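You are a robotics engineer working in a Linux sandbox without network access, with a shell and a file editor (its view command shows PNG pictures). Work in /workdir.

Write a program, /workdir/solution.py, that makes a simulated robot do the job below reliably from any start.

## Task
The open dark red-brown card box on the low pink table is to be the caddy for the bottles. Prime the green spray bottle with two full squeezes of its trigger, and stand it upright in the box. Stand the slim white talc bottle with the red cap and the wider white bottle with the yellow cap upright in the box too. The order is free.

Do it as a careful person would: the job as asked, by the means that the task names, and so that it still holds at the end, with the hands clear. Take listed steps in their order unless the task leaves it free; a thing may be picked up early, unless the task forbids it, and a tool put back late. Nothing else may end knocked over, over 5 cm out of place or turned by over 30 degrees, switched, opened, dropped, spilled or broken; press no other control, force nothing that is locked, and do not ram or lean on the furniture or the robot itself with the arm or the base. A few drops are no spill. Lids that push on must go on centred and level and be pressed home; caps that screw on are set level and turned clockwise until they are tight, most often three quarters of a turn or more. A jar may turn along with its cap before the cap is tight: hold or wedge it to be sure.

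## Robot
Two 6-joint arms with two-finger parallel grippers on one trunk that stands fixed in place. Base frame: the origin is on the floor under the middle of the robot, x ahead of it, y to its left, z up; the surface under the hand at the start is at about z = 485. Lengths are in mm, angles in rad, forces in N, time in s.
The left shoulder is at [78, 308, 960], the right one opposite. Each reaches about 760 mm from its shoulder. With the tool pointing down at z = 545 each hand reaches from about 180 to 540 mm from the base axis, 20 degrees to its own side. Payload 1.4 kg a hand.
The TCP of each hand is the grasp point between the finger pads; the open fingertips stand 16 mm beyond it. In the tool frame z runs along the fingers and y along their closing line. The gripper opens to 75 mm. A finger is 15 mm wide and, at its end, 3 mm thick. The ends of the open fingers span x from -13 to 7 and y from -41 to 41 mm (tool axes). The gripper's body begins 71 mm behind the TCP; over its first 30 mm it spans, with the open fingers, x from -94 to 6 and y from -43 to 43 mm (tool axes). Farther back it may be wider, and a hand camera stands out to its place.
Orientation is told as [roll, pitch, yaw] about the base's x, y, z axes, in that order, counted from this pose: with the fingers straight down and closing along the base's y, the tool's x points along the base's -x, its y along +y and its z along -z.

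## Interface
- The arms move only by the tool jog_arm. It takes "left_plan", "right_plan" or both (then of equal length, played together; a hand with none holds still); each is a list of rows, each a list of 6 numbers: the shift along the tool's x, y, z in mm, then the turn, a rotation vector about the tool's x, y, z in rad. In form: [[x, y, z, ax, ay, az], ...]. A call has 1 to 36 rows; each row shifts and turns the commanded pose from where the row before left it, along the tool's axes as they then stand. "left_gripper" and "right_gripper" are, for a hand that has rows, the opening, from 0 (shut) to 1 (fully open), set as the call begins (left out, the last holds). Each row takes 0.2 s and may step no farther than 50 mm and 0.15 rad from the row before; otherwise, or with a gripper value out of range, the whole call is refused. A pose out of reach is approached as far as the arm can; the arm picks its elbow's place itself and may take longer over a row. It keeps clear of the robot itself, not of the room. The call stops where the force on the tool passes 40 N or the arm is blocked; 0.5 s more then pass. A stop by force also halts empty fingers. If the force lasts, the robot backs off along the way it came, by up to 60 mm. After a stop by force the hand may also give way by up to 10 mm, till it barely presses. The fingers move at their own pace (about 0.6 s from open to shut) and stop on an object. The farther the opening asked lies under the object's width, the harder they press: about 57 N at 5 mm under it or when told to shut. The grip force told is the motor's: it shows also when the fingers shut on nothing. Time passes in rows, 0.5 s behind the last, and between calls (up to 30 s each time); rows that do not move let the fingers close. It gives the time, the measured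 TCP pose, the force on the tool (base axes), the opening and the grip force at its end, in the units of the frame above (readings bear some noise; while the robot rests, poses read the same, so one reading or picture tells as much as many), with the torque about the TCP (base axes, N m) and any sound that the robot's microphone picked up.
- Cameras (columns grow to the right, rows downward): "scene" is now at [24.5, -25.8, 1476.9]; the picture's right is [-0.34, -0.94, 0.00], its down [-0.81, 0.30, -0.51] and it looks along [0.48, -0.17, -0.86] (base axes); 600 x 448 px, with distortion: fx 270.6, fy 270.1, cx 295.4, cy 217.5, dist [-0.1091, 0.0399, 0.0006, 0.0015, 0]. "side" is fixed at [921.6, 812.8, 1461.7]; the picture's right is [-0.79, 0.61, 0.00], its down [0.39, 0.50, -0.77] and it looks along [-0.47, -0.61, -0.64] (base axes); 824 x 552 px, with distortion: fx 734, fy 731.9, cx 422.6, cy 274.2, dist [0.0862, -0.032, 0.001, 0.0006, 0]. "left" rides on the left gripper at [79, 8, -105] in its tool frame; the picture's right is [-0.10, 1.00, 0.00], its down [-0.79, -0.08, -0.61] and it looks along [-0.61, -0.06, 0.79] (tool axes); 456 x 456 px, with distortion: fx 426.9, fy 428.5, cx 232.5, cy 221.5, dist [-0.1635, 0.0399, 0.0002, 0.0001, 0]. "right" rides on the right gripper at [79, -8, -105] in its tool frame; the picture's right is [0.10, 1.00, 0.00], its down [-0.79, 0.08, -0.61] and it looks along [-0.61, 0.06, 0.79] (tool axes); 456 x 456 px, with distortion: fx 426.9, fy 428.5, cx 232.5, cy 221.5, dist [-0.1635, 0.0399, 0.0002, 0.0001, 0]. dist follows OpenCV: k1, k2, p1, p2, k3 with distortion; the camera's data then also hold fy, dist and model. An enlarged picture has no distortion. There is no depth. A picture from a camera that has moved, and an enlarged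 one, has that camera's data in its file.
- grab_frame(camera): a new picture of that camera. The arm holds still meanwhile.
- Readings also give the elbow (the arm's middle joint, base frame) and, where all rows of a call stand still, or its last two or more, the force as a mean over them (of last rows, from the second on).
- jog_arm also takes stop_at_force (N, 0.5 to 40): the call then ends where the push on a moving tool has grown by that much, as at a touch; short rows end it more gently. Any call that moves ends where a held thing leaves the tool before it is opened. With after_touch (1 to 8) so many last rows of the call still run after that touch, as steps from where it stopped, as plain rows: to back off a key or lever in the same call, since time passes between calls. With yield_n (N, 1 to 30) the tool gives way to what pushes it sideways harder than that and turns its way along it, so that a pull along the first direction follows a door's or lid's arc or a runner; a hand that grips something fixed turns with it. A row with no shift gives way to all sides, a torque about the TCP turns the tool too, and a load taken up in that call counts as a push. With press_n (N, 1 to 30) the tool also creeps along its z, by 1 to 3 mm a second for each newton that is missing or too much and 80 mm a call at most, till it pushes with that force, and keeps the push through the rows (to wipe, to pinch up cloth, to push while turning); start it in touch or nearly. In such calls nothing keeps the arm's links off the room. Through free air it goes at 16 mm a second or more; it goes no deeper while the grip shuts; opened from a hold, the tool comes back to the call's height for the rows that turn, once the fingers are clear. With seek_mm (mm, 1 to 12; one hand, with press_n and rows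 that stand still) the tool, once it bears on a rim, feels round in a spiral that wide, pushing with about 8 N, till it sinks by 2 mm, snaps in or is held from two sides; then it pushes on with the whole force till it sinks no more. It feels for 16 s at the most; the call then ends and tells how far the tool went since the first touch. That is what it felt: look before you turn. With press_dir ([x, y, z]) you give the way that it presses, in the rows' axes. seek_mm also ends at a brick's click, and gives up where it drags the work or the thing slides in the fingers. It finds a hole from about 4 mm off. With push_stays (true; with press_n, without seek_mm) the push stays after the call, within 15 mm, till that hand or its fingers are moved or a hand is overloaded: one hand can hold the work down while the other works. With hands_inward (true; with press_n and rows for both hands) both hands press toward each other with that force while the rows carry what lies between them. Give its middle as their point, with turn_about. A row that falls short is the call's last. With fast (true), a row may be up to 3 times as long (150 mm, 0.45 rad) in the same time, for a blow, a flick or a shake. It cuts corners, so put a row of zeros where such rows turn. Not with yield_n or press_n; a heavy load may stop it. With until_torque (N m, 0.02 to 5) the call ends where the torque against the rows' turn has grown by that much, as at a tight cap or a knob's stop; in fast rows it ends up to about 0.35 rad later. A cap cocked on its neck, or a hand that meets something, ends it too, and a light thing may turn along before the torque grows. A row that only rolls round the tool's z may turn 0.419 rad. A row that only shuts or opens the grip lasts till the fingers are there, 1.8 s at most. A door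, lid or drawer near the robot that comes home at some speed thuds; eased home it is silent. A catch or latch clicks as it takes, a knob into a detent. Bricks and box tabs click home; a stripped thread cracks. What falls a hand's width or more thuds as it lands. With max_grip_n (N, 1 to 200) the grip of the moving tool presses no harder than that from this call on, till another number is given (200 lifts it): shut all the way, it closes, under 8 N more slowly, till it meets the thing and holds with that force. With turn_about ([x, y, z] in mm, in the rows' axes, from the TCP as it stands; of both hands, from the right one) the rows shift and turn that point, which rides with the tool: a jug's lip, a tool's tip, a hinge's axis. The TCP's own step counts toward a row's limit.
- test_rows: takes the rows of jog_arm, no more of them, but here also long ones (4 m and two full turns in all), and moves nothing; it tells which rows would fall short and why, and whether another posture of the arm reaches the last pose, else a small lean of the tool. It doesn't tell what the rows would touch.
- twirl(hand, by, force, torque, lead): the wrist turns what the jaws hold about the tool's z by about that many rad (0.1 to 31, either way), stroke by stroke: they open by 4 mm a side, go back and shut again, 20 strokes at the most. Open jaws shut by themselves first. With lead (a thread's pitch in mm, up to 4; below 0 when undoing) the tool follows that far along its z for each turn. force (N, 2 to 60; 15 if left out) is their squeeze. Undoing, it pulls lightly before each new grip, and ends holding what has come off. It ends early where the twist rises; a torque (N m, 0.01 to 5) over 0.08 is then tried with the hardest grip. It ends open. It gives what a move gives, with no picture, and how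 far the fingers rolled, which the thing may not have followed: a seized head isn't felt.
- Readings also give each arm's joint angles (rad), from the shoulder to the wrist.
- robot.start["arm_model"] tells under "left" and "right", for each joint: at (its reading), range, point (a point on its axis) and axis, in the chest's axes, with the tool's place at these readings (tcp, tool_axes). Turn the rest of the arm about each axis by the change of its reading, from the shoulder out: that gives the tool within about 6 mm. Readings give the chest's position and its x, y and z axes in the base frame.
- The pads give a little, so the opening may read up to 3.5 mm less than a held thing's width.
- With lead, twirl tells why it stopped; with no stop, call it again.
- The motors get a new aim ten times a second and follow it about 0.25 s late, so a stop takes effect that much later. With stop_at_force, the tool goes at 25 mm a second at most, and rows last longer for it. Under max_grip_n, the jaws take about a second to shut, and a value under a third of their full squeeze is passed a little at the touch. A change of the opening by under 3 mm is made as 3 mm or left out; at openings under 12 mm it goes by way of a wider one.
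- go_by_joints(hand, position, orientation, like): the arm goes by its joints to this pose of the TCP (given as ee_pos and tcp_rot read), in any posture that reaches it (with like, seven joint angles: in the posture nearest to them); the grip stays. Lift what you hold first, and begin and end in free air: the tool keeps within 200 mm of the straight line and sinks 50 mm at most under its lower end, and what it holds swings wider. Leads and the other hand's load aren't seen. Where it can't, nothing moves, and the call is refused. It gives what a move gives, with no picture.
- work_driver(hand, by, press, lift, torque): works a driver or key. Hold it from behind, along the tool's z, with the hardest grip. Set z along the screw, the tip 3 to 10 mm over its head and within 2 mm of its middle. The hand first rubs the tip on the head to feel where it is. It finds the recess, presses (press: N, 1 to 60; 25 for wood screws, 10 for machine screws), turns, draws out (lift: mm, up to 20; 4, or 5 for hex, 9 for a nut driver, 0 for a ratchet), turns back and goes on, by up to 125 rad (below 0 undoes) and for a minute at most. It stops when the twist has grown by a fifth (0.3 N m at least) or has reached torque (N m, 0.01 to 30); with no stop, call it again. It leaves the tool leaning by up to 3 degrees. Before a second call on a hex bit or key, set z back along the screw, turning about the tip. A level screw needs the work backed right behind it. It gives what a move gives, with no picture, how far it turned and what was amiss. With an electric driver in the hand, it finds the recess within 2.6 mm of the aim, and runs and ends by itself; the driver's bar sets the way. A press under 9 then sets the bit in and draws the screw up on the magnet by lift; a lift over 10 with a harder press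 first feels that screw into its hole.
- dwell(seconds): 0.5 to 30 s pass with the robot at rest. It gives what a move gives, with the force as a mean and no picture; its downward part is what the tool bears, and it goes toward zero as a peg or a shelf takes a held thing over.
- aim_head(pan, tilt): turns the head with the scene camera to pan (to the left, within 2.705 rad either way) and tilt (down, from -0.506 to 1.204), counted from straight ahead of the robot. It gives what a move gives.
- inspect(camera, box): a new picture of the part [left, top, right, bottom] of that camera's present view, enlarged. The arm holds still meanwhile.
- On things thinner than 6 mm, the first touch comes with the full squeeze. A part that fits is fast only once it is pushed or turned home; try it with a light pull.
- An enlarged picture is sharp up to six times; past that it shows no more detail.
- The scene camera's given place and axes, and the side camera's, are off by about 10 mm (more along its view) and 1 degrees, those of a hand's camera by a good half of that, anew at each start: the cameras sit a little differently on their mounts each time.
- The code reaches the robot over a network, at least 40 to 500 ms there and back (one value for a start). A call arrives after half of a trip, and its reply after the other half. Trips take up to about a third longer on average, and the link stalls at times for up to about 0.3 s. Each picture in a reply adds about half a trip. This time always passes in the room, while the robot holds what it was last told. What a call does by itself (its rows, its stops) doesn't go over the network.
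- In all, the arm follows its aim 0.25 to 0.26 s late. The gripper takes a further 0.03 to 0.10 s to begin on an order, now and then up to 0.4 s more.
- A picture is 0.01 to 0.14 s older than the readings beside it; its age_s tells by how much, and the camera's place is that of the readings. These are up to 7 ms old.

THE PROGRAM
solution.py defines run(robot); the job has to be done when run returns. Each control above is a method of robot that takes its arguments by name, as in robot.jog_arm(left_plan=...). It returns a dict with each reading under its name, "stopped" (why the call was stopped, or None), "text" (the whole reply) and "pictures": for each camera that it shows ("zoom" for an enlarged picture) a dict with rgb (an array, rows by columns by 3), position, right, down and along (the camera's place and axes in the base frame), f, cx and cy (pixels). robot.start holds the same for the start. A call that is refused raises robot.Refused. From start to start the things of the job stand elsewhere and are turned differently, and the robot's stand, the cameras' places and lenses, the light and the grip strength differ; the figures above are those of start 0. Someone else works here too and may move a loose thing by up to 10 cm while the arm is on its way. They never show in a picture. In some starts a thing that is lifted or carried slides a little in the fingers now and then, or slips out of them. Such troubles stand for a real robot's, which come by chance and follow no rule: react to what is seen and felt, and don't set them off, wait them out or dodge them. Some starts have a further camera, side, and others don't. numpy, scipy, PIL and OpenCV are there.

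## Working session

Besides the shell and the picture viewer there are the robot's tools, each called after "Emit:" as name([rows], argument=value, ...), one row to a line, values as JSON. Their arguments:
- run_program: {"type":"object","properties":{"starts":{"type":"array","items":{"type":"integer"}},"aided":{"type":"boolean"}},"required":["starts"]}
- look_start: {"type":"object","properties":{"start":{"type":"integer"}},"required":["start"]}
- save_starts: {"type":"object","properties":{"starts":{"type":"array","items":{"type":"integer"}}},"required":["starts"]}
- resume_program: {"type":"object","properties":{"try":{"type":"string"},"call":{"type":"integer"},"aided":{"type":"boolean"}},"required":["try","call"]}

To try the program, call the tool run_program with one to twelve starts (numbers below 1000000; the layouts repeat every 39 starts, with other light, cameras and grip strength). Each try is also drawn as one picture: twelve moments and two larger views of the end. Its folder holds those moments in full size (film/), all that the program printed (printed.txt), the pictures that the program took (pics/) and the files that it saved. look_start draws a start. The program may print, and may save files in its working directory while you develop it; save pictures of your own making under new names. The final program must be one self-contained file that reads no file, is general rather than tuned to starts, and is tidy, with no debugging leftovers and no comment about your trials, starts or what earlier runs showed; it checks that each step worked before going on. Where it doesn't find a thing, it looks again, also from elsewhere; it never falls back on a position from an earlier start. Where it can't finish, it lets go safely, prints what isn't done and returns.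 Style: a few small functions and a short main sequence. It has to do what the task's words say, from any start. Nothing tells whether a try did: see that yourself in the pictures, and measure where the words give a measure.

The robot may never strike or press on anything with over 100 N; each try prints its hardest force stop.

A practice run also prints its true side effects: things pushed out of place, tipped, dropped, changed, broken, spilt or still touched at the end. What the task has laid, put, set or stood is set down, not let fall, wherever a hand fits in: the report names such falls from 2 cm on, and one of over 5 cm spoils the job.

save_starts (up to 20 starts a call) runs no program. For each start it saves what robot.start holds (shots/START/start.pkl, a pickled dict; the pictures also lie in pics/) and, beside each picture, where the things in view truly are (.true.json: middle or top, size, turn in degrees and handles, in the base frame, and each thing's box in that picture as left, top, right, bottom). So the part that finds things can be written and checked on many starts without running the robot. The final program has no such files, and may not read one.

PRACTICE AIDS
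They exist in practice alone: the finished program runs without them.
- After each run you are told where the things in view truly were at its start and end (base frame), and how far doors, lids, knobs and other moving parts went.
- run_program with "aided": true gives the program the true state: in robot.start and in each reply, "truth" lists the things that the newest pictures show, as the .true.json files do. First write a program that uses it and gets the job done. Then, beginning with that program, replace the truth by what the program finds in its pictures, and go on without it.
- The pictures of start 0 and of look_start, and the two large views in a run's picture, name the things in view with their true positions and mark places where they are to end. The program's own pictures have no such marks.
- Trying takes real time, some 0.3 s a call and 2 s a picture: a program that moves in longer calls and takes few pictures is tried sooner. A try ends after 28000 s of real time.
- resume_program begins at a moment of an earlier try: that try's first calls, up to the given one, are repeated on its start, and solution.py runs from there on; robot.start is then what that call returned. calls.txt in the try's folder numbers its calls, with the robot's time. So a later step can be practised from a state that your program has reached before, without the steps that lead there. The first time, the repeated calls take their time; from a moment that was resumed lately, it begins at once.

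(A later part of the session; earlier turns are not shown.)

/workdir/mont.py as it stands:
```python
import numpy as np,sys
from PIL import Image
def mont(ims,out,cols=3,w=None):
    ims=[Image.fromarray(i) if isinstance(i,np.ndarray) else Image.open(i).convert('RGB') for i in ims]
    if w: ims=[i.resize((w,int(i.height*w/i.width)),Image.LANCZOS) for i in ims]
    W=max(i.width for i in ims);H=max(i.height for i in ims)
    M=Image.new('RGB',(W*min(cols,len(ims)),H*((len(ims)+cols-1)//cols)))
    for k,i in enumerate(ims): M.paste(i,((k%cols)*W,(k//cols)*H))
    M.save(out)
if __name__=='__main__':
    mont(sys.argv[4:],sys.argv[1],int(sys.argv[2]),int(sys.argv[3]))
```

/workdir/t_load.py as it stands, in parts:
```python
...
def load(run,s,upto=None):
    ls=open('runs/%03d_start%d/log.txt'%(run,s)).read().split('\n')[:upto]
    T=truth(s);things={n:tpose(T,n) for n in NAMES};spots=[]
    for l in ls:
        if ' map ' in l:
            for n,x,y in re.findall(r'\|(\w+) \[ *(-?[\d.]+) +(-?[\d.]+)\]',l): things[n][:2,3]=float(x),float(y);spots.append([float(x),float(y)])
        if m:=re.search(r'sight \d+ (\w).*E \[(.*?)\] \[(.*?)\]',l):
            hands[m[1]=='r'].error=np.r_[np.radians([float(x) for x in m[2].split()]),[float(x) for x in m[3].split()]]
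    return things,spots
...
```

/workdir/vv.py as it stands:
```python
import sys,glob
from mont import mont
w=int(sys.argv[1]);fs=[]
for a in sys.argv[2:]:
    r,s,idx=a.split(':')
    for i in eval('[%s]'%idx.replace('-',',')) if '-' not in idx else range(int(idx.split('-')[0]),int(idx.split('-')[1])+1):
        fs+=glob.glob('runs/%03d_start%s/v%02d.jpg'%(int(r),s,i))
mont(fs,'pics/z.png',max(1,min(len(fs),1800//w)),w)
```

View /workdir/pics/z.png

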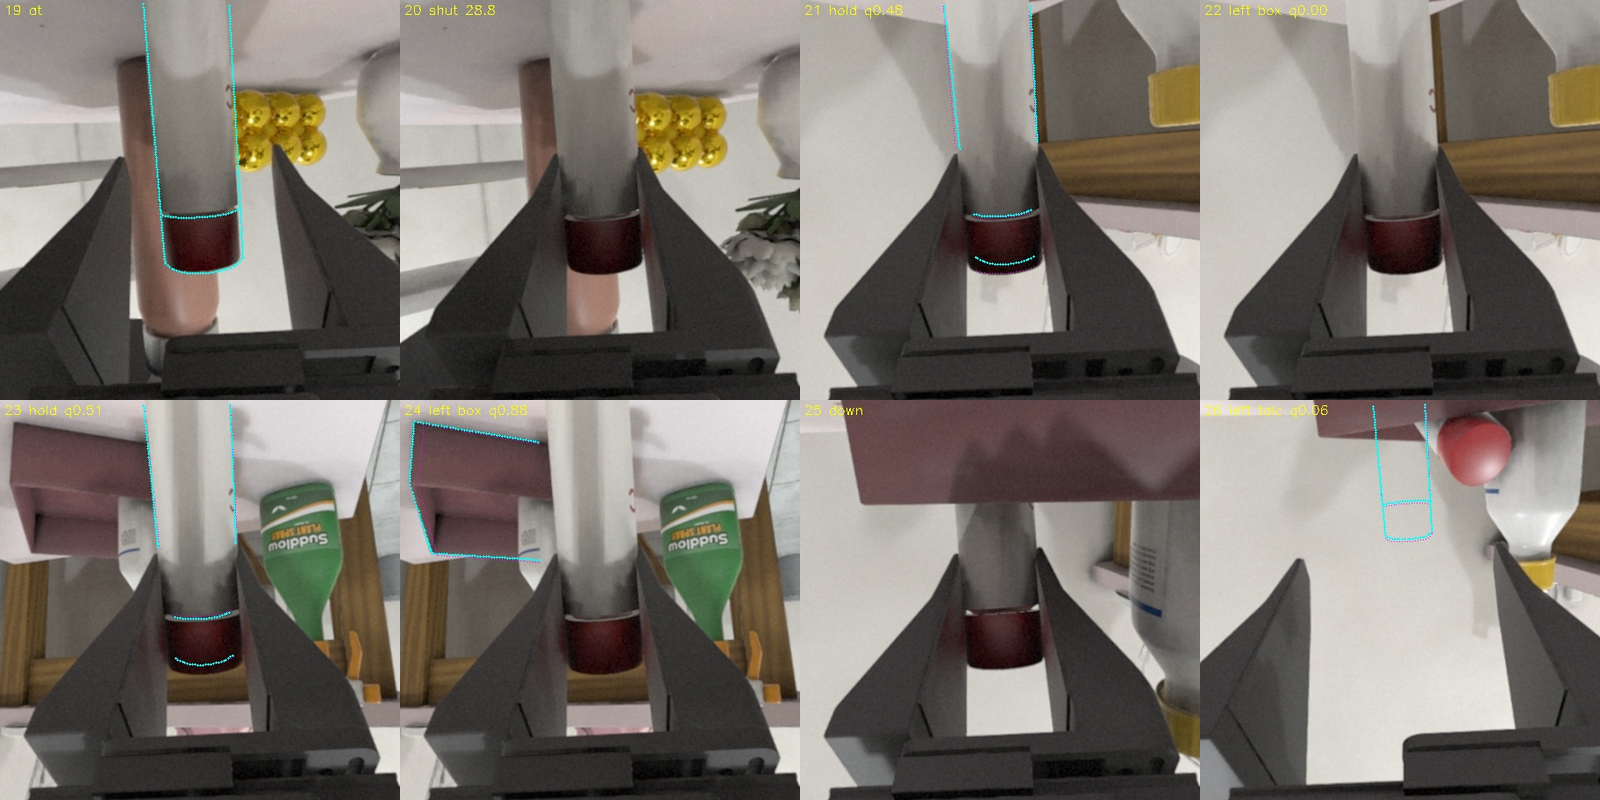

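```bash
cd /workdir; cat src/cam.py src/vis.py
```

```text
# ---------------------------------------------------------------- pictures

class View:
    """A picture without distortion, with its camera's pose and its colours measured against the table's."""

    def __init__(self, picture):
        self.K = np.array([[picture["f"], 0, picture["cx"]], [0, picture.get("fy", picture["f"]), picture["cy"]], [0, 0, 1]])
        self.rgb = np.ascontiguousarray(picture["rgb"])
        if "dist" in picture:
            self.rgb = cv2.undistort(self.rgb, self.K, np.asarray(picture["dist"], float))
        axes = np.array([picture["right"], picture["down"], picture["along"]]).T
        self.pose = pose(picture["position"], Rotation.from_matrix(axes).as_matrix())
        image = cv2.GaussianBlur(self.rgb.astype(np.float32), (0, 0), 1.0) + 2
        r, g, b = np.moveaxis(image * 150 / table_colour(image), -1, 0)
        red, blue = np.log(r / g), np.log(b / g)
        tones = np.log(cv2.GaussianBlur(self.rgb.astype(np.float32), (0, 0), 0.8) + 15)
        self.grey, self.tones = g, tones @ np.float32([[0.3, 1.2, 0], [0.5, -1.2, -1], [0.2, 0, 1]])
        self.hidden = np.pad(np.zeros(np.array(g.shape) - 10, np.uint8), 5, constant_values=1)
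        self.masks = {name: mask.astype(np.uint8) for name, mask in {
            "red": (red > 0.5) & (r - g > 48) & (blue > -0.25),
            "yellow": (red > -0.2) & (red < 0.26) & (blue < -0.55) & (g > 50),
            "orange": (red > 0.24) & (red < 1.0) & (blue < -0.6) & (r > 85),
            "green": (red < -0.35) & (blue < -0.15) & (g > 15),
            "maroon": (red + blue > 0.17) & (blue > -0.1) & (r - g < 48) & (g < 100),
            "salmon": (red > 0.18) & (red < 0.6) & (blue < -0.06) & (blue > -0.45) & (r > 55),
            "leaf": (red + blue < -0.08) & (red > -0.45) & (red < 0.02) & (blue > -0.6),
            "white": (np.abs(red) < 0.2) & (np.abs(blue) < 0.25) & (g > 35),
            "pale": (np.abs(red) < 0.15) & (np.abs(blue) < 0.15) & (g > 65),
        }.items()}

    def project(self, points):
        local = (points - self.pose[:3, 3]) @ self.pose[:3, :3]
        return local[..., :2] / np.maximum(local[..., 2:], 15) * self.K.diagonal()[:2] + self.K[:2, 2]

    def ray(self, pixel):
        return self.pose[:3, :3] @ np.linalg.solve(self.K, [pixel[0], pixel[1], 1])

    def at_height(self, pixel, z):
        ray = self.ray(pixel)
        return self.pose[:3, 3] + ray * (z - self.pose[2, 3]) / min(ray[2], -1e-3)

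    def depth(self, point):
        return dot(point - self.pose[:3, 3], self.pose[:3, 2])

    def hide(self, *parts):
        """Leave out of account what lies behind these convex parts."""
        for corners in parts:
            self.hidden |= grow(fill(np.zeros_like(self.hidden), self, corners), 7)


def table_colour(image):
    """The pinkest of the picture's bright, nearly grey colours."""
    pixels = image[::4, ::4].reshape(-1, 3)
    red, blue = np.log(pixels[:, ::2] / pixels[:, 1:2]).T
    pale = (pixels[:, 1] > 0.6 * np.percentile(pixels[:, 1], 90)) & (np.abs(red) < 0.3) & (np.abs(blue) < 0.25)
    if pale.sum() < 100:
        return np.array([155.0, 143.0, 143.0])
    pink = (red + blue)[pale]
    return np.median(pixels[pale][pink >= np.percentile(pink, 65)], 0)


def grow(mask, radius):
    return cv2.dilate(mask, cv2.getStructuringElement(cv2.MORPH_ELLIPSE, (2 * int(radius) + 1,) * 2))


def rings(*levels):
    """Corner points of a round convex part, from (height, radius) or (height, half length, half width)."""
    a = np.linspace(0, 2 * np.pi, 24, endpoint=False)
    return np.vstack([np.c_[r[0] * np.cos(a), r[-1] * np.sin(a), z + 0 * a] for z, *r in levels])


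def slab(half_width, *outline):
    return np.array([[x, y, z] for x, z in outline for y in (-half_width, half_width)], float)


# Each thing as convex parts with their colours; the first part is the one by which it is spotted.
SHAPES = {
    "talc": [("red", rings((90, 15), (108.5, 15), (110, 13.5))), ("white", rings((0, 14), (2, 15), (90, 15)))],
    "wide": [("yellow", rings((118, 14), (134, 14), (136, 12))), ("white", rings((110, 11), (118, 11))),
             ("white", rings((0, 22), (3, 24), (84, 24), (94, 21), (110, 11)))],
    "box": [("maroon", slab(82.5, (-75, 0), (75, 0), (75, 50), (-75, 50)))],
    "flask": [("salmon", rings((0, 31), (185, 32))), ("white", rings((185, 32), (202, 30), (230, 30), (234, 27)))],
    "spray": [("green", rings((0, 37, 23), (4, 40.5, 26), (78, 40.5, 26), (95, 36, 24), (138, 13.3, 13.3))),
              ("green", rings((138, 13.3), (161, 13.3))),
              ("orange", rings((161, 16.3), (180, 16.3))), ("orange", rings((180, 10.5), (192, 10.5))),
              ("orange", slab(6, (-41, 201), (-32, 199), (-38.5, 175), (-46, 176))),
              ("orange", slab(6, (-46, 176), (-38.5, 175), (-38, 155), (-43.5, 155))),
              ("orange", slab(7, (-57.5, 206), (-43.5, 206), (-43.5, 220), (-57.5, 220))),
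              ("white", slab(11, (-43.5, 202), (-17, 197), (-17, 225), (-43.5, 225))),
              ("white", slab(11, (-17, 197), (15, 189), (15, 225), (-17, 225))),
              ("white", slab(11, (15, 189), (35, 181), (40.5, 186), (36, 212), (22, 225), (15, 225)))],
}
TITLES = {"talc": "talc bottle", "wide": "wide bottle", "spray": "spray bottle", "box": "box"}
LYING_HEIGHT = {"talc": 15, "wide": 24, "spray": 26}
BOTTLES, ROUND = ("wide", "talc", "spray"), ("talc", "wide", "flask")
LEAST_MATCH, CLEAR_MATCH, PLUMB = 0.3, 0.44, 0.97
FINGER = np.array([[-26, 37.5, -10], [-15.5, 37.5, 3], [-4.3, 37.5, 14], [5.5, 37.5, 14.5], [5.5, 39, 15],
                   [5.5, 40.4, 15], [5.5, 42.8, 1], [5.5, 45.2, -11], [5.5, 49, -20]])
JAW = np.vstack([FINGER, [[-80, 37.5, -71], [5.5, 37.5, -71], [5.5, 62, -71]]])
PALM, PLATE = slab(60, (-94, -71), (6, -71), (-94, -90), (6, -90)), slab(410, (-100, 893), (150, 893))

Fit = namedtuple("Fit", "pose move spread match")


def centre_of(T, name):
    return apply(T, np.vstack([part for _, part in SHAPES[name]])).mean(0)


def upright(T):
    return T[2, 2] > PLUMB


def outline(view, corners):
    """Those corners of a convex part that lie on its outline, in their order."""
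    return corners[cv2.convexHull(view.project(corners).astype(np.float32), returnPoints=False)[:, 0]]


def fill(image, view, corners, value=1):
    return cv2.fillConvexPoly(image, view.project(outline(view, corners)).round().astype(np.int32), int(value))


def paint(view, name, T):
    """For each pixel, the number of the thing's colour that should show there."""
    labels = np.zeros_like(view.hidden)
    for colour, part in sorted(SHAPES[name], key=lambda entry: -norm(apply(T, entry[1]).mean(0) - view.pose[:3, 3])):
        fill(labels, view, apply(T, part), 1 + list(view.masks).index(colour))
    return labels


def sample(image, pixels):
    pixels = pixels.astype(np.float32)
    return cv2.remap(image, pixels[..., 0], pixels[..., 1], cv2.INTER_LINEAR, borderMode=cv2.BORDER_REPLICATE)


def rim(view, name, T):
    """Points on the visible outlines of the thing's colours, with their normals in the picture and their colours."""
    points, normals, colours = [], [], []
    for colour, part in SHAPES[name]:
        corners = outline(view, apply(T, part))
        sides = np.roll(view.project(corners), -1, 0) - view.project(corners)
        ends = np.r_[0, norm(sides, axis=1).cumsum()]
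        side, share = np.divmod(np.interp(np.arange(0, ends[-1], 3), ends, np.arange(len(ends))), 1)
        side = side.astype(int) % len(sides)
        points.append(corners[side] + share[:, None] * (np.roll(corners, -1, 0) - corners)[side])
        normals.append(sides[side, ::-1] * [1, -1] / (norm(sides[side], axis=1, keepdims=True) + 1e-9))
        colours += [list(view.masks).index(colour)] * len(side)
    points, normals, colours = np.vstack(points), np.vstack(normals), np.array(colours)
    pixels, labels = view.project(points), paint(view, name, T)
    inner, outer = ((pixels + way * normals).round().astype(int).clip(0, np.array(labels.shape[::-1]) - 1).T[::-1] for way in (-2, 2))
    shown = (labels[tuple(inner)] == colours + 1) & (labels[tuple(outer)] != colours + 1) & (view.hidden[tuple(outer)] == 0)
    return points[shown], normals[shown], colours[shown]


def edges(view, pixels, normals, colours, steps):
    """For each rim point and each step along its normal, how much it looks like the edge of that colour."""
    def across(image, way, aside=0):
        return sample(image, (pixels + aside * normals[:, ::-1] * [1, -1])[:, None] + (steps + way)[:, None] * normals[:, None])

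    change = norm(sum(across(view.tones, 1.2, aside) - across(view.tones, -1.2, aside) for aside in (-2, 0, 2)), axis=2) / 3
    peak = change >= np.maximum(np.roll(change, 1, 1), np.roll(change, -1, 1))
    inside, outside = np.zeros((2,) + change.shape)
    for index, (colour, mask) in enumerate(view.masks.items()):
        if (own := colours == index).any():
            inside[own] = np.maximum(across(mask, -2), across(mask, -3.5))[own]
            outside[own] = across(mask, 3)[own] * (colour != "white")
    return peak * change ** 2 / (change ** 2 + 0.06 ** 2) * (0.15 + 0.85 * inside) * (1 - 0.6 * outside)


def align(view, name, T, reach):
    """The shift across the view, by reach at most, at which the thing's colours match best."""
    depth = max(view.depth(centre_of(T, name)), 50)
    pad = int(np.clip(reach * view.K[0, 0] / depth / 2, 1, 110))
    score, labels = np.zeros((2 * pad + 1,) * 2, np.float32), paint(view, name, T)[::2, ::2]
    for index, (colour, mask) in enumerate(view.masks.items()):
        inside = (labels == index + 1).astype(np.uint8)
        if colour != "white" and inside.any():
            x, y, width, height = cv2.boundingRect(grow(inside, 3))
            template = (2.0 * inside - grow(inside, 3))[y:y + height, x:x + width] / np.sqrt(inside.sum() + 10)
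            window = np.pad(mask[::2, ::2], pad)[y:y + height + 2 * pad, x:x + width + 2 * pad]
            score += cv2.matchTemplate(window.astype(np.float32), template.astype(np.float32), cv2.TM_CCORR)
    away = np.linspace(-1, 1, 2 * pad + 1) ** 2
    where = cv2.minMaxLoc((score + 0.01) * (1 - 0.15 * (away + away[:, None])))[3]
    return view.pose[:3, :2] @ (2.0 * (np.array(where) - pad)) * depth / view.K[0, 0]


def fit(view, name, T, spread, shift, rounds=((5, 4, 3), (3, 2, 1.5), (1.5, 1.2, 1.2))):
    """Move the thing until its outline lies on edges of the picture; spread is the covariance of that move.

    Gives the pose, the move (shift and turn about the thing's centre), its covariance and how well it all matches.
    """
    centre, move = centre_of(T, name), np.r_[shift, 0, 0, 0]
    grain = max(1, 0.6 * view.K[0, 0] / max(view.depth(centre), 50))

    def moved():
        return pose(centre + move[:3], turn(move[3:])) @ pose(-centre) @ T

    for tolerances in grain * np.array(rounds):
        points, normals, colours = rim(view, name, moved())
        if len(points) < 12:
            return Fit(T, move, spread, 0.0)
        pixels, steps, first = view.project(points), np.arange(-4, 4, 0.2) * tolerances[0], move
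        evidence = edges(view, pixels, normals, colours, steps)
        white = colours == list(view.masks).index("white")
        share = np.where(white, 1 / (white.sum() + 20), 1 / ((~white).sum() + 20))
        share /= share.sum()
        nudges = [axis for axis in np.eye(3)] + [np.cross(axis, points - centre - move[:3]) for axis in np.eye(3)]
        J = np.stack([dot(view.project(points + 1e-3 * nudge) - pixels, normals) / 1e-3 for nudge in nudges], 1)
        for tolerance in np.repeat(tolerances, 2):
            offsets = steps - (J @ (move - first))[:, None]
            votes = evidence * np.exp(-0.5 * (offsets / tolerance) ** 2)
            weights = min(len(points) / 3, 30) * share / (votes.sum(1) + 0.2) / grain ** 2
            information = J.T @ (J * (weights * votes.sum(1))[:, None]) + inv(spread)
            move = move + np.linalg.solve(information, J.T @ (weights * dot(votes, offsets)) - np.linalg.solve(spread, move))
    return Fit(moved(), move, inv(information), share @ votes.max(1))


def looseness(name, T, astray):
    """The covariance of the pose of a thing that may be this far astray on the table."""
    lean = 0.003 if name == "box" else 0.02 if upright(T) else 0.1
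    return np.diag([astray, astray, 1.5 if upright(T) else 4, lean, lean, min(astray / 100, 0.2)]) ** 2


def merit(found, spread):
    return found.match - found.move @ inv(spread) @ found.move / 200


def track(view, name, T, spread):
    """The fit of a thing that is expected at T, begun there and where its colours are, whichever is better."""
    shifts = np.zeros(3), align(view, name, T, 4 * np.sqrt(spread[:3, :3].diagonal().max()))
    return max((fit(view, name, T, spread, shift) for shift in shifts), key=lambda found: merit(found, spread))


def likelihood(views, name, T):
    """How well these views bear a pose out; one in which it is hidden says nothing either way."""
    spread = looseness(name, T, 8)
    fits = [track(view, name, T, spread) for view in views]
    return 0.2 * upright(T) + sum(merit(found, spread) - 0.4 for found in fits if found.match)


def in_work_area(point):
    return 40 < point[0] < 800 and abs(point[1]) < 540


def stances(name):
    """The ways in which the thing can stand, then those of lying and of leaning, with its foot over the origin."""
    yaws = np.radians(np.arange(0, 360, 15))
    yield pose(TABLE * UP, about("z", yaws[:1 if name in ROUND else 12 if name == "box" else None]))
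    for leans in ([90], [70, 45]) if name in BOTTLES else ():
        yaw, lean = grid(yaws, np.radians(leans if name in ROUND else np.r_[leans, np.negative(leans)]))
        yield pose(np.outer(TABLE + LYING_HEIGHT[name] * abs(np.sin(lean)), UP), about("z", yaw) @ about("x", lean))


def detect(view, name, choice):
    """The best fit of the thing in one of these stances anywhere in the view, as far off as its size says, or None."""
    colour, part = SHAPES[name][0]
    count, labels = cv2.connectedComponents(grow(view.masks[colour], 3))
    seeds = []
    for pixels in (np.argwhere((labels == label) & (view.masks[colour] > 0))[:, ::-1] for label in range(1, count)):
        for stance in choice if len(pixels) > 20 else ():
            middle = apply(stance, part).mean(0)
            T = pose(view.at_height(pixels.mean(0), middle[2]) - middle) @ stance
            area = cv2.contourArea(view.project(outline(view, apply(T, part))).astype(np.float32))
            if in_work_area(T[:3, 3]) and 0.12 * area < len(pixels) < 2 * area:
                ray, spread = (T[:3, 3] - view.pose[:3, 3]) * 0.02, looseness(name, T, 30)
                spread[:3, :3] += np.outer(ray, ray)
                shift = align(view, name, T, 30)
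                seeds.append((fit(view, name, T, spread, shift, [(3,)]).match, T, spread, shift))
    fits = [fit(view, name, *seed[1:]) for seed in sorted(seeds, key=lambda seed: -seed[0])[:6]]
    return max((found for found in fits if found.match > CLEAR_MATCH and stands_out(view, name, found.pose)),
               key=lambda found: found.match, default=None)


def stands_out(view, name, T):
    """Whether enough of the thing is in view, with the table or the box round it rather than more of its colour."""
    inside = (paint(view, name, T) > 0).astype(np.uint8)
    border = (grow(inside, 10) > grow(inside, 3)) & (view.hidden == 0)
    hull = view.project(outline(view, apply(T, np.vstack([part for _, part in SHAPES[name]]))))
    return ((inside > view.hidden).sum() > 0.4 * cv2.contourArea(hull.astype(np.float32)) and border.any()
            and (view.masks["pale"] | view.masks["maroon"])[border].mean() > 0.3
            and view.masks[SHAPES[name][0][0]][border].mean() < 0.15)


def spot(view, name):
    """Poses on the table that the thing may have by this view: standing, lying and leaning."""
    for choice in stances(name):
        if found := detect(view, name, choice):
            centre = centre_of(found.pose, name)
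            level = view.at_height(view.project(centre), centre[2] - lowest(found.pose, name) + TABLE)
            yield resting(pose(level - centre) @ found.pose, name, TABLE)


def lowest(T, name):
    return min(apply(T, part)[:, 2].min() for _, part in SHAPES[name])


def resting(T, name, floor):
    """The pose set on a floor, and plumb if it nearly is, about the thing's middle."""
    centre = centre_of(T, name)
    if upright(T):
        T = pose(centre, turn(np.cross(T[:3, 2], UP))) @ pose(-centre) @ T
    return pose((floor - lowest(T, name)) * UP) @ T


def detect_posy(view):
    """The pose of the densest patch of grey-green petals on the table, or None."""
    light = np.log(view.grey)
    busy = np.abs(light - cv2.GaussianBlur(light, (0, 0), 3)).clip(0, 0.25) * view.masks["leaf"]
    scale = view.K[0, 0] / (view.pose[2, 3] - TABLE - 165)
    density = cv2.GaussianBlur(busy, (0, 0), 35 * scale)
    for index in np.argsort(-density[::2, ::2], axis=None)[:3000]:
        row, column = 2 * np.array(np.unravel_index(index, density[::2, ::2].shape))
        if density[row, column] > 0.03 and in_work_area(view.at_height((column, row), TABLE + 165)):
            patch = np.argwhere(cv2.GaussianBlur(busy, (0, 0), 7 * scale) > 0.45 * density[row, column])
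            row, column = patch[norm(patch - [row, column], axis=1) < 105 * scale].mean(0)
            return pose(view.at_height((column, row), TABLE + 165) - 165 * UP)
    return None


def finger_edges(view):
    """For each open finger, how well its outline shows at each shift from where the view expects it."""
    def slopes(image):
        image = cv2.GaussianBlur(image.astype(np.float32), (0, 0), 1)
        return np.dstack([cv2.Sobel(image, -1, 1, 0), cv2.Sobel(image, -1, 0, 1)]).clip(-0.5, 0.5)

    maps = []
    for mirror in ([1, -1, 1], [1, 1, 1]):
        drawn = np.zeros(np.array(view.grey.shape) * 4, np.uint8)
        cv2.fillPoly(drawn, [(view.project(FINGER * mirror) * 4 + 1.5).round().astype(np.int32)], 255)
        drawn = cv2.resize(drawn, None, fx=0.25, fy=0.25, interpolation=cv2.INTER_AREA) / -255.0
        u, v = view.project(FINGER[4] * mirror).round().astype(int)
        template = slopes(drawn)[v - 8:v + 55, u - 45:u + 45]
        maps.append(cv2.matchTemplate(slopes(np.log(view.grey))[v - 58:v + 105, u - 95:u + 95], template, cv2.TM_CCORR))
    return np.array(maps)


def mount_correction(view, maps):
    """The move of the hand camera, in the tool's frame, that puts both fingertips where the maps show them."""
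    tips = FINGER[4] * np.array([[1, -1, 1], [1, 1, 1]])
    both = sum(grow(scores, 6) for scores in maps)
    maps = maps * grow((both == both.max()).astype(np.uint8), 7)
    weights = np.maximum(maps - 0.9 * maps.max((1, 2), keepdims=True), 0)
    shifts = np.einsum("fvu,avu->fa", weights, np.indices(both.shape)[::-1]) / weights.sum((1, 2))[:, None] - 50
    seen, origin = view.project(tips) + shifts, view.pose[:3, 3]

    def moved(x):
        return pose(origin + x[:3], turn(x[3:])) @ pose(-origin)

    def errors(x):
        return np.r_[(view.project(apply(inv(moved(x)), tips)) - seen).ravel(), x[:3] / 5, x[3:] / 0.008]

    return moved(least_squares(errors, np.zeros(6)).x)
```

```bash
cd /workdir; ls runs; grep -H " hold " runs/01[4-9]_*/log.txt | sed 's/runs\///; s/\/log.txt//' | cut -c1-130
```

```text
003_start1
004_start1
005_start1
006_start1
006_start14
007_start0
007_start17
007_start20
007_start25
007_start4
007_start5
007_start7
007_start8
008_start0
009_start0
010_start38
010_start6
011_start1
011_start12
011_start22
011_start4
011_start6
011_start7
012_start0
013_start1
013_start12
013_start22
013_start4
013_start6
013_start7
014_start12
014_start20
014_start22
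014_start37
014_start4
014_start9
015_start12
016_start10
016_start12
016_start17
016_start28
016_start31
016_start37
017_start17
018_start17
019_start10
019_start28
019_start29
019_start34
019_start7
014_start12:  44    92  hold 9 wide q 0.51 m 0.5 [ 3.7 -0.5 -1.9] [-0.  -0.3  0. ] gap 43.8
014_start12: 101   193  hold 19 talc q 0.33 m 2.7 [ 5.9  0.2 -7.2] [ 0.2  3.5 -0.5] gap 28.8
014_start12: 107   205  hold 21 talc q 0.46 m 0.6 [1.1 0.4 1.8] [ 0.3  2.2 -0.8] gap 28.8
014_start12: 165   307  hold 31 spray q 0.42 m 2.8 [-4.7  1.9  4.8] [-0.5  1.  -0.9] gap 29.0
014_start20:  47   119  hold 9 wide q 0.30 m 3.4 [10.8  0.4 -4.8] [-0.4 -1.2  0.7] gap 43.5
014_start20:  99   210  hold 19 talc q 0.46 m 1.9 [ 5.3 -1.1 -4.9] [-0.2 -3.1  0.8] gap 28.8
014_start20: 105   217  hold 21 talc q 0.50 m 1.5 [-3.7  1.1  3.6] [ 0.2  2.4 -1.2] gap 28.8
014_start20: 159   296  hold 31 spray q 0.42 m 1.2 [1.8 1.6 0.9] [ 0.6 -1.1  0.8] gap 31.2
014_start20: 297   522  hold 57 spray q 0.53 m 1.7 [ 1.  -0.1  3.4] [ 0.   3.8 -0.4] gap 23.9
014_start22:  42   103  hold 9 talc q 0.48 m 0.4 [-2.1 -0.4 -2.3] [-0.3 -0.6  0.5] gap 28.8
014_start22: 101   197  hold 19 wide q 0.56 m 0.2 [ 0.4 -0.6  0.1] [-0.1 -1.6  0. ] gap 26.6
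014_start22: 108   209  hold 21 wide q 0.79 m 0.7 [-1.6  0.5  3.8] [ 0.1  4.2 -0.3] gap 26.6
014_start22: 165   300  hold 31 spray q 0.60 m 0.5 [ 1.9 -0.3 -0.1] [-0.7  0.1 -0.3] gap 23.8
014_start22: 264   463  hold 50 spray q 0.58 m 0.5 [-0.7  0.7 -0.4] [ 0.6 -0.9 -0.6] gap 23.8
014_start22: 310   537  hold 59 spray q 0.64 m 0.7 [ 2.7  0.2 -2. ] [ 0.2 -3.6 -0.5] gap 23.8
014_start22: 318   551  hold 61 spray q 0.68 m 0.2 [-0.3  0.7  1.6] [-0.   1.  -0.8] gap 23.8
014_start37:  48   120  hold 9 talc q 0.57 m 0.2 [0.1 0.3 1.8] [ 0.2 -0.8 -0.4] gap 29.2
014_start37:  99   225  hold 18 wide q 0.58 m 0.2 [-0.4 -0.2  0.1] [ 0.1  0.9 -0.5] gap 26.1
014_start37: 105   236  hold 20 wide q 0.74 m 0.3 [-1.5  0.2  2.1] [-0.2  2.7 -0.2] gap 26.1
014_start37: 166   342  hold 30 talc q 0.51 m 0.3 [-3.2  0.   0.9] [-0.1 -0.7  0.2] gap 28.9
014_start4:  59   122  hold 11 wide q 0.70 m 0.1 [0.4 0.2 0.2] [-0.1 -0.5  0.3] gap 44.5
014_start4: 118   238  hold 22 talc q 0.49 m 0.4 [-2.9 -0.2  3.1] [-0.   0.7 -0.2] gap 29.0
014_start4: 123   248  hold 24 talc q 0.54 m 0.6 [ 3.1  0.4 -2.4] [ 0.1 -3.2 -0.4] gap 29.0
014_start4: 222   429  hold 44 spray q 0.37 m 2.2 [-0.3  0.1 -1. ] [0.1 5.3 0.8] gap 23.8
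014_start9:  54   128  hold 11 wide q 0.39 m 0.8 [ 3.7 -0.5 -4.3] [ 0.2 -0.4 -0.2] gap 43.4
014_start9: 104   218  hold 21 talc q 0.59 m 1.3 [ 5.  -0.1 -6. ] [-0.1 -1.7 -0.1] gap 28.8
014_start9: 160   304  hold 31 spray q 0.47 m 2.7 [ 6.  -0.5  0.4] [ 1.  -0.4 -0.1] gap 23.9
014_start9: 263   477  hold 50 spray q 0.48 m 2.4 [-3.2 -0.1  2.8] [ 0.6 -3.4  0.5] gap 23.9
016_start10:  38    67  hold 10 wide q 0.44 m 0.2 [1.9 0.2 0.6] [-0.1 -1.3  0.2] gap 44.5
016_start10:  92   146  hold 21 wide q 0.45 m 0.7 [ 4.2  0.2 -2.1] [ 0.2 -0.2 -0.7] gap 44.1
016_start10: 142   215  hold 31 talc q 0.51 m 4.1 [-10.2   0.1  -9.9] [-0.1  0.8  0.2] gap 29.2
016_start10: 240   353  hold 51 spray q 0.53 m 0.7 [-1.9  0.1  3.9] [-0.2 -1.9 -0.3] gap 31.6
016_start10: 247   362  hold 54 spray q 0.55 m 0.1 [-0.9 -0.2  0.7] [-0.1 -0.1  0.1] gap 31.6
016_start10: 344   514  hold 66 spray q 0.65 m 1.5 [-3.5 -0.4  0.9] [ 0.1 -5.3  0.5] gap 30.0
016_start10: 351   526  hold 68 spray q 0.68 m 0.6 [-1.2 -0.7  1.4] [ 0.2 -0.8  1. ] gap 28.5
016_start12:  36   107  hold 9 wide q 0.66 m 0.6 [-0.4 -0.3  0.1] [ 0.3 -0.3 -0.8] gap 26.4
016_start12:  42   119  hold 11 wide q 0.73 m 0.3 [-0.8  0.7  1.4] [ 0.3  1.8 -0.4] gap 26.4
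016_start12:  91   211  hold 21 talc q 0.42 m 1.1 [ 3.9  0.1 -2.7] [-0.3  2.6  0.6] gap 29.0
016_start12: 139   297  hold 31 spray q 0.36 m 2.7 [-3.9  1.6 -3.7] [-0.3  5.2 -0.1] gap 27.6
016_start12: 230   472  hold 50 spray q 0.55 m 1.6 [ 2.3 -0.3 -3.2] [-0.1  1.1 -1.4] gap 23.8
016_start12: 237   484  hold 52 spray q 0.63 m 0.6 [-0.7  1.3  2. ] [ 0.4 -0.3 -1. ] gap 23.8
016_start17:  40    80  hold 9 wide q 0.57 m 1.1 [-2.1  0.4  4.8] [ 0.4 -0.9 -0.9] gap 26.1
016_start17:  44    86  hold 11 wide q 0.68 m 0.1 [-0.8 -0.1  1.2] [-0.  -0.7  0.1] gap 26.1
016_start17:  92   158  hold 21 talc q 0.41 m 8.5 [ 11.8   1.6 -12.8] [ 0.3 -9.5 -0.8] gap 26.7
016_start17: 187   300  hold 42 spray q 0.59 m 1.5 [-2.7  1.1 -0.6] [-0.   1.5 -1.8] gap 27.6
016_start17: 255   409  hold 54 spray q 0.58 m 16.3 [-5.6 -1.3 -6.1] [ 0.9  5.6 -5.2] gap 30.9
016_start17: 312   494  hold 66 spray q 0.57 m 0.8 [ 0.5  0.3 -3.6] [ 0.4 -0.6 -1.1] gap 27.6
016_start17: 366   589  hold 77 spray q 0.40 m 2.3 [ 2.9 -0.5 -1.5] [0.3 6.6 0.6] gap 31.5
016_start17: 372   599  hold 79 spray q 0.55 m 2.0 [ 2.5 -0.9 -0.7] [0.2 5.3 1.2] gap 31.5
016_start28:  49    93  hold 11 wide q 0.45 m 0.5 [3.3 0.4 0.5] [-0.3 -1.9  0.4] gap 44.0
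016_start28:  98   171  hold 21 talc q 0.48 m 1.4 [ 2.9 -0.4 -5.8] [-0.1 -4.7  0.4] gap 28.8
016_start28: 104   179  hold 23 talc q 0.51 m 0.2 [-0.1  0.6 -0.2] [ 0.1 -0.4 -0.5] gap 28.8
016_start28: 201   339  hold 43 spray q 0.19 m 5.5 [-8.3  2.7  1.2] [ 0.2 -3.8  0.1] gap 31.9
016_start28: 207   351  hold 45 spray q 0.23 m 6.2 [-8.5  3.2  5.2] [ 0.2  1.  -1.6] gap 30.8
016_start28: 253   451  hold 57 wide q 0.46 m 1.2 [ 0.5 -0.2  2.5] [ 0.  -3.5  1.2] gap 25.5
016_start28: 258   459  hold 59 wide q 0.51 m 0.0 [ 0.1 -0.   0. ] [ 0.1 -0.8  0.2] gap 25.5
016_start31:  52   157  hold 13 talc q 0.93 m 0.7 [ 0.9 -0.1  6. ] [-0.  -1.7 -0.1] gap 28.4
016_start31:  97   253  hold 23 wide q 0.60 m 7.1 [  1.5  -0.6 -17.7] [-0.3 -1.9  0.5] gap 43.4
016_start31: 151   349  hold 34 spray q 0.61 m 2.0 [-5.2 -1.   5.9] [ 0.1 -1.4  0.8] gap 31.9
016_start31: 262   570  hold 55 spray q 0.45 m 0.6 [ 4.3 -0.1 -4.3] [-0.1 -0.8 -0. ] gap 23.8
016_start31: 269   585  hold 57 spray q 0.44 m 4.0 [-0.7  0.6 -5.7] [-0.4  4.5 -1.4] gap 23.8
016_start37:  40   105  hold 9 wide q 0.54 m 2.2 [ 4.5 -0.6 -5.6] [-0.4 -7.2  0.9] gap 26.5
016_start37:  85   182  hold 19 talc q 0.55 m 0.3 [0.1 0.3 0.8] [-0.4  0.   0.6] gap 28.9
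016_start37: 130   259  hold 28 talc q 0.51 m 0.2 [-0.9 -0.2  1.6] [ 0.1 -0.9 -0.3] gap 28.9
016_start37: 174   333  hold 38 spray q 0.65 m 3.6 [-2.4 -0.3 -1.6] [ 0.  -6.  -0.8] gap 23.8
016_start37: 257   483  hold 57 spray q 0.63 m 3.0 [-1.6 -0.1 -2.1] [ 0.  -5.9 -0.6] gap 23.8
016_start37: 308   562  hold 67 spray q 0.64 m 1.6 [ 4.3  0.5 -0.2] [ 0.3  3.3 -0.7] gap 23.8
016_start37: 368   664  hold 78 spray q 0.54 m 1.5 [ 2.   0.4 -0.2] [ 0.1 -4.1 -1.1] gap 23.8
016_start37: 375   678  hold 80 spray q 0.57 m 0.1 [-0.6  0.2  2.1] [-0.1  1.9 -0.1] gap 23.8
019_start10:  39    99  hold 9 wide q 0.50 m 0.4 [3.  0.2 0.1] [ 0.2 -0.4 -0.6] gap 44.5
019_start10:  86   169  hold 19 talc q 0.50 m 0.6 [-1.9 -0.1 -0.7] [-0.1 -3.7  0.4] gap 29.2
019_start10: 182   308  hold 39 spray q 0.62 m 1.7 [-0.9 -0.3 -1.9] [ 0.  -7.   0.6] gap 30.4
019_start10: 188   319  hold 41 spray q 0.70 m 0.5 [-1.4 -0.7  0.8] [ 0.3 -0.1  0.9] gap 29.2
019_start10: 198   335  hold 44 spray q 0.55 m 0.8 [-2.5 -1.   0. ] [0.1 1.1 1.1] gap 27.7
019_start10: 260   430  hold 55 spray q 0.59 m 3.8 [-5.1 -0.7 10.8] [-0.3 -0.   1.2] gap 23.8
019_start10: 266   440  hold 57 spray q 0.64 m 0.5 [-0.5  0.7 -1.3] [-0.3 -1.6 -0.9] gap 23.8
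019_start28:  49    91  hold 11 wide q 0.44 m 0.3 [2.3 0.5 1.7] [-0.1 -0.5  0.2] gap 43.8
019_start28:  96   167  hold 21 talc q 0.48 m 3.3 [ 6.  -0.3 -7.3] [ 0.  -8.4 -0.1] gap 28.8
019_start28: 101   174  hold 23 talc q 0.51 m 0.6 [ 2.   0.8 -0.6] [ 0.1 -2.5 -0.8] gap 28.8
019_start28: 240   431  hold 56 spray q 0.55 m 3.0 [ 1.  -0.9  3.1] [-1.3 -2.   1.2] gap 23.8
019_start28: 246   443  hold 58 spray q 0.63 m 0.7 [-1.2  0.3  3.7] [ 0.4  3.3 -0.6] gap 23.8
019_start28: 384   710  hold 89 spray q 0.50 m 2.3 [-1.8 -0.3 11.3] [-0.8  6.2  0.3] gap 23.8
019_start28: 475   882  hold 101 wide q 0.29 m 26.6 [ -9.    4.7 -15.1] [  1.  -12.2  -3.5] gap 43.1
019_start28: 541  1001  hold 115 spray q 0.49 m 2.1 [ 4.2  0.  -7.9] [-0.6 -5.4  0.7] gap 23.8
019_start28: 549  1014  hold 117 spray q 0.54 m 0.1 [-0.1 -0.1  1.2] [-0.1  1.   0.3] gap 23.8
019_start28: 610  1126  hold 129 spray q 0.59 m 1.3 [ 0.2 -0.3  0.3] [-0.4  2.   1.1] gap 23.8
019_start28: 616  1137  hold 131 spray q 0.59 m 1.1 [ 1.4  0.2 -0.6] [-0.4 -4.2 -0.3] gap 23.8
019_start28: 770  1432  hold 169 spray q 0.61 m 2.5 [-3.  -0.6  8.6] [-1.   3.   1.1] gap 23.8
019_start28: 776  1442  hold 171 spray q 0.77 m 0.3 [-0.2  0.4  3. ] [-0.1  2.9 -0.3] gap 23.8
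019_start29:  48    96  hold 11 wide q 0.40 m 1.2 [ 6.   0.8 -3.3] [0.1 1.2 0.1] gap 44.4
019_start29:  95   174  hold 21 talc q 0.49 m 0.5 [-0.1  0.3 -2.4] [ 0.1 -3.1 -0.2] gap 28.7
019_start29: 190   339  hold 41 spray q 0.47 m 0.9 [-3.2  0.6  1.4] [ 0.  -3.6 -0.2] gap 31.1
019_start29: 196   352  hold 43 spray q 0.65 m 0.8 [ 3.5  0.  -5.4] [-0.1 -1.4 -0.2] gap 30.4
019_start34:  51   104  hold 11 wide q 0.51 m 0.4 [ 3.9 -0.2 -0.6] [-0.   0.1  0.2] gap 44.5
019_start34: 101   199  hold 21 talc q 0.47 m 0.2 [-1.2 -0.4  1.2] [-0.3 -0.3 -0.1] gap 28.9
019_start34: 204   387  hold 41 spray q 0.56 m 1.4 [-4.7 -0.1 -4.1] [-0.9 -1.2 -0.4] gap 23.9
019_start34: 211   403  hold 43 spray q 0.64 m 2.3 [-3.  -0.2  4.6] [-0.4  7.   0.5] gap 23.9
019_start7:  49    92  hold 11 wide q 0.51 m 0.8 [ 2.6 -0.9 -1.9] [ 0.1 -2.4 -0.1] gap 44.2
019_start7:  97   157  hold 21 talc q 0.43 m 3.1 [ 6.9 -1.4 -5. ] [ 0.2 -5.6 -0.6] gap 29.0
019_start7: 195   291  hold 41 spray q 0.65 m 2.0 [-1.5 -0.6  7.4] [-0.5 -1.4 -0.6] gap 23.8
019_start7: 238   352  hold 50 spray q 0.67 m 1.5 [ 3.4 -0.8 -2. ] [-0.  -1.9 -1. ] gap 23.8
019_start7: 247   366  hold 52 spray q 0.68 m 1.6 [-0.8  0.8  1. ] [ 1.3 -0.   0.8] gap 23.8
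```

```bash
cd /workdir; python vv.py 330 16:10:30,31 16:17:20,21 16:31:22,23 19:7:40,41 19:10:54,55 16:37:8,9; python - <<'EOF'
import json,glob
f=sorted(glob.glob('runs/019_start28/pics/*.true.json'));print(len(f),f[:2])
EOF
ls runs/019_start28 | head -20
```

```text
0 []
calls.txt
film
film.png
lead.txt
log.txt
n04.pkl
n05.pkl
n106.pkl
n108.pkl
n109.pkl
n123.pkl
n137.pkl
n139.pkl
n148.pkl
n15.pkl
n151.pkl
n160.pkl
n163.pkl
n29.pkl
n30.pkl
```

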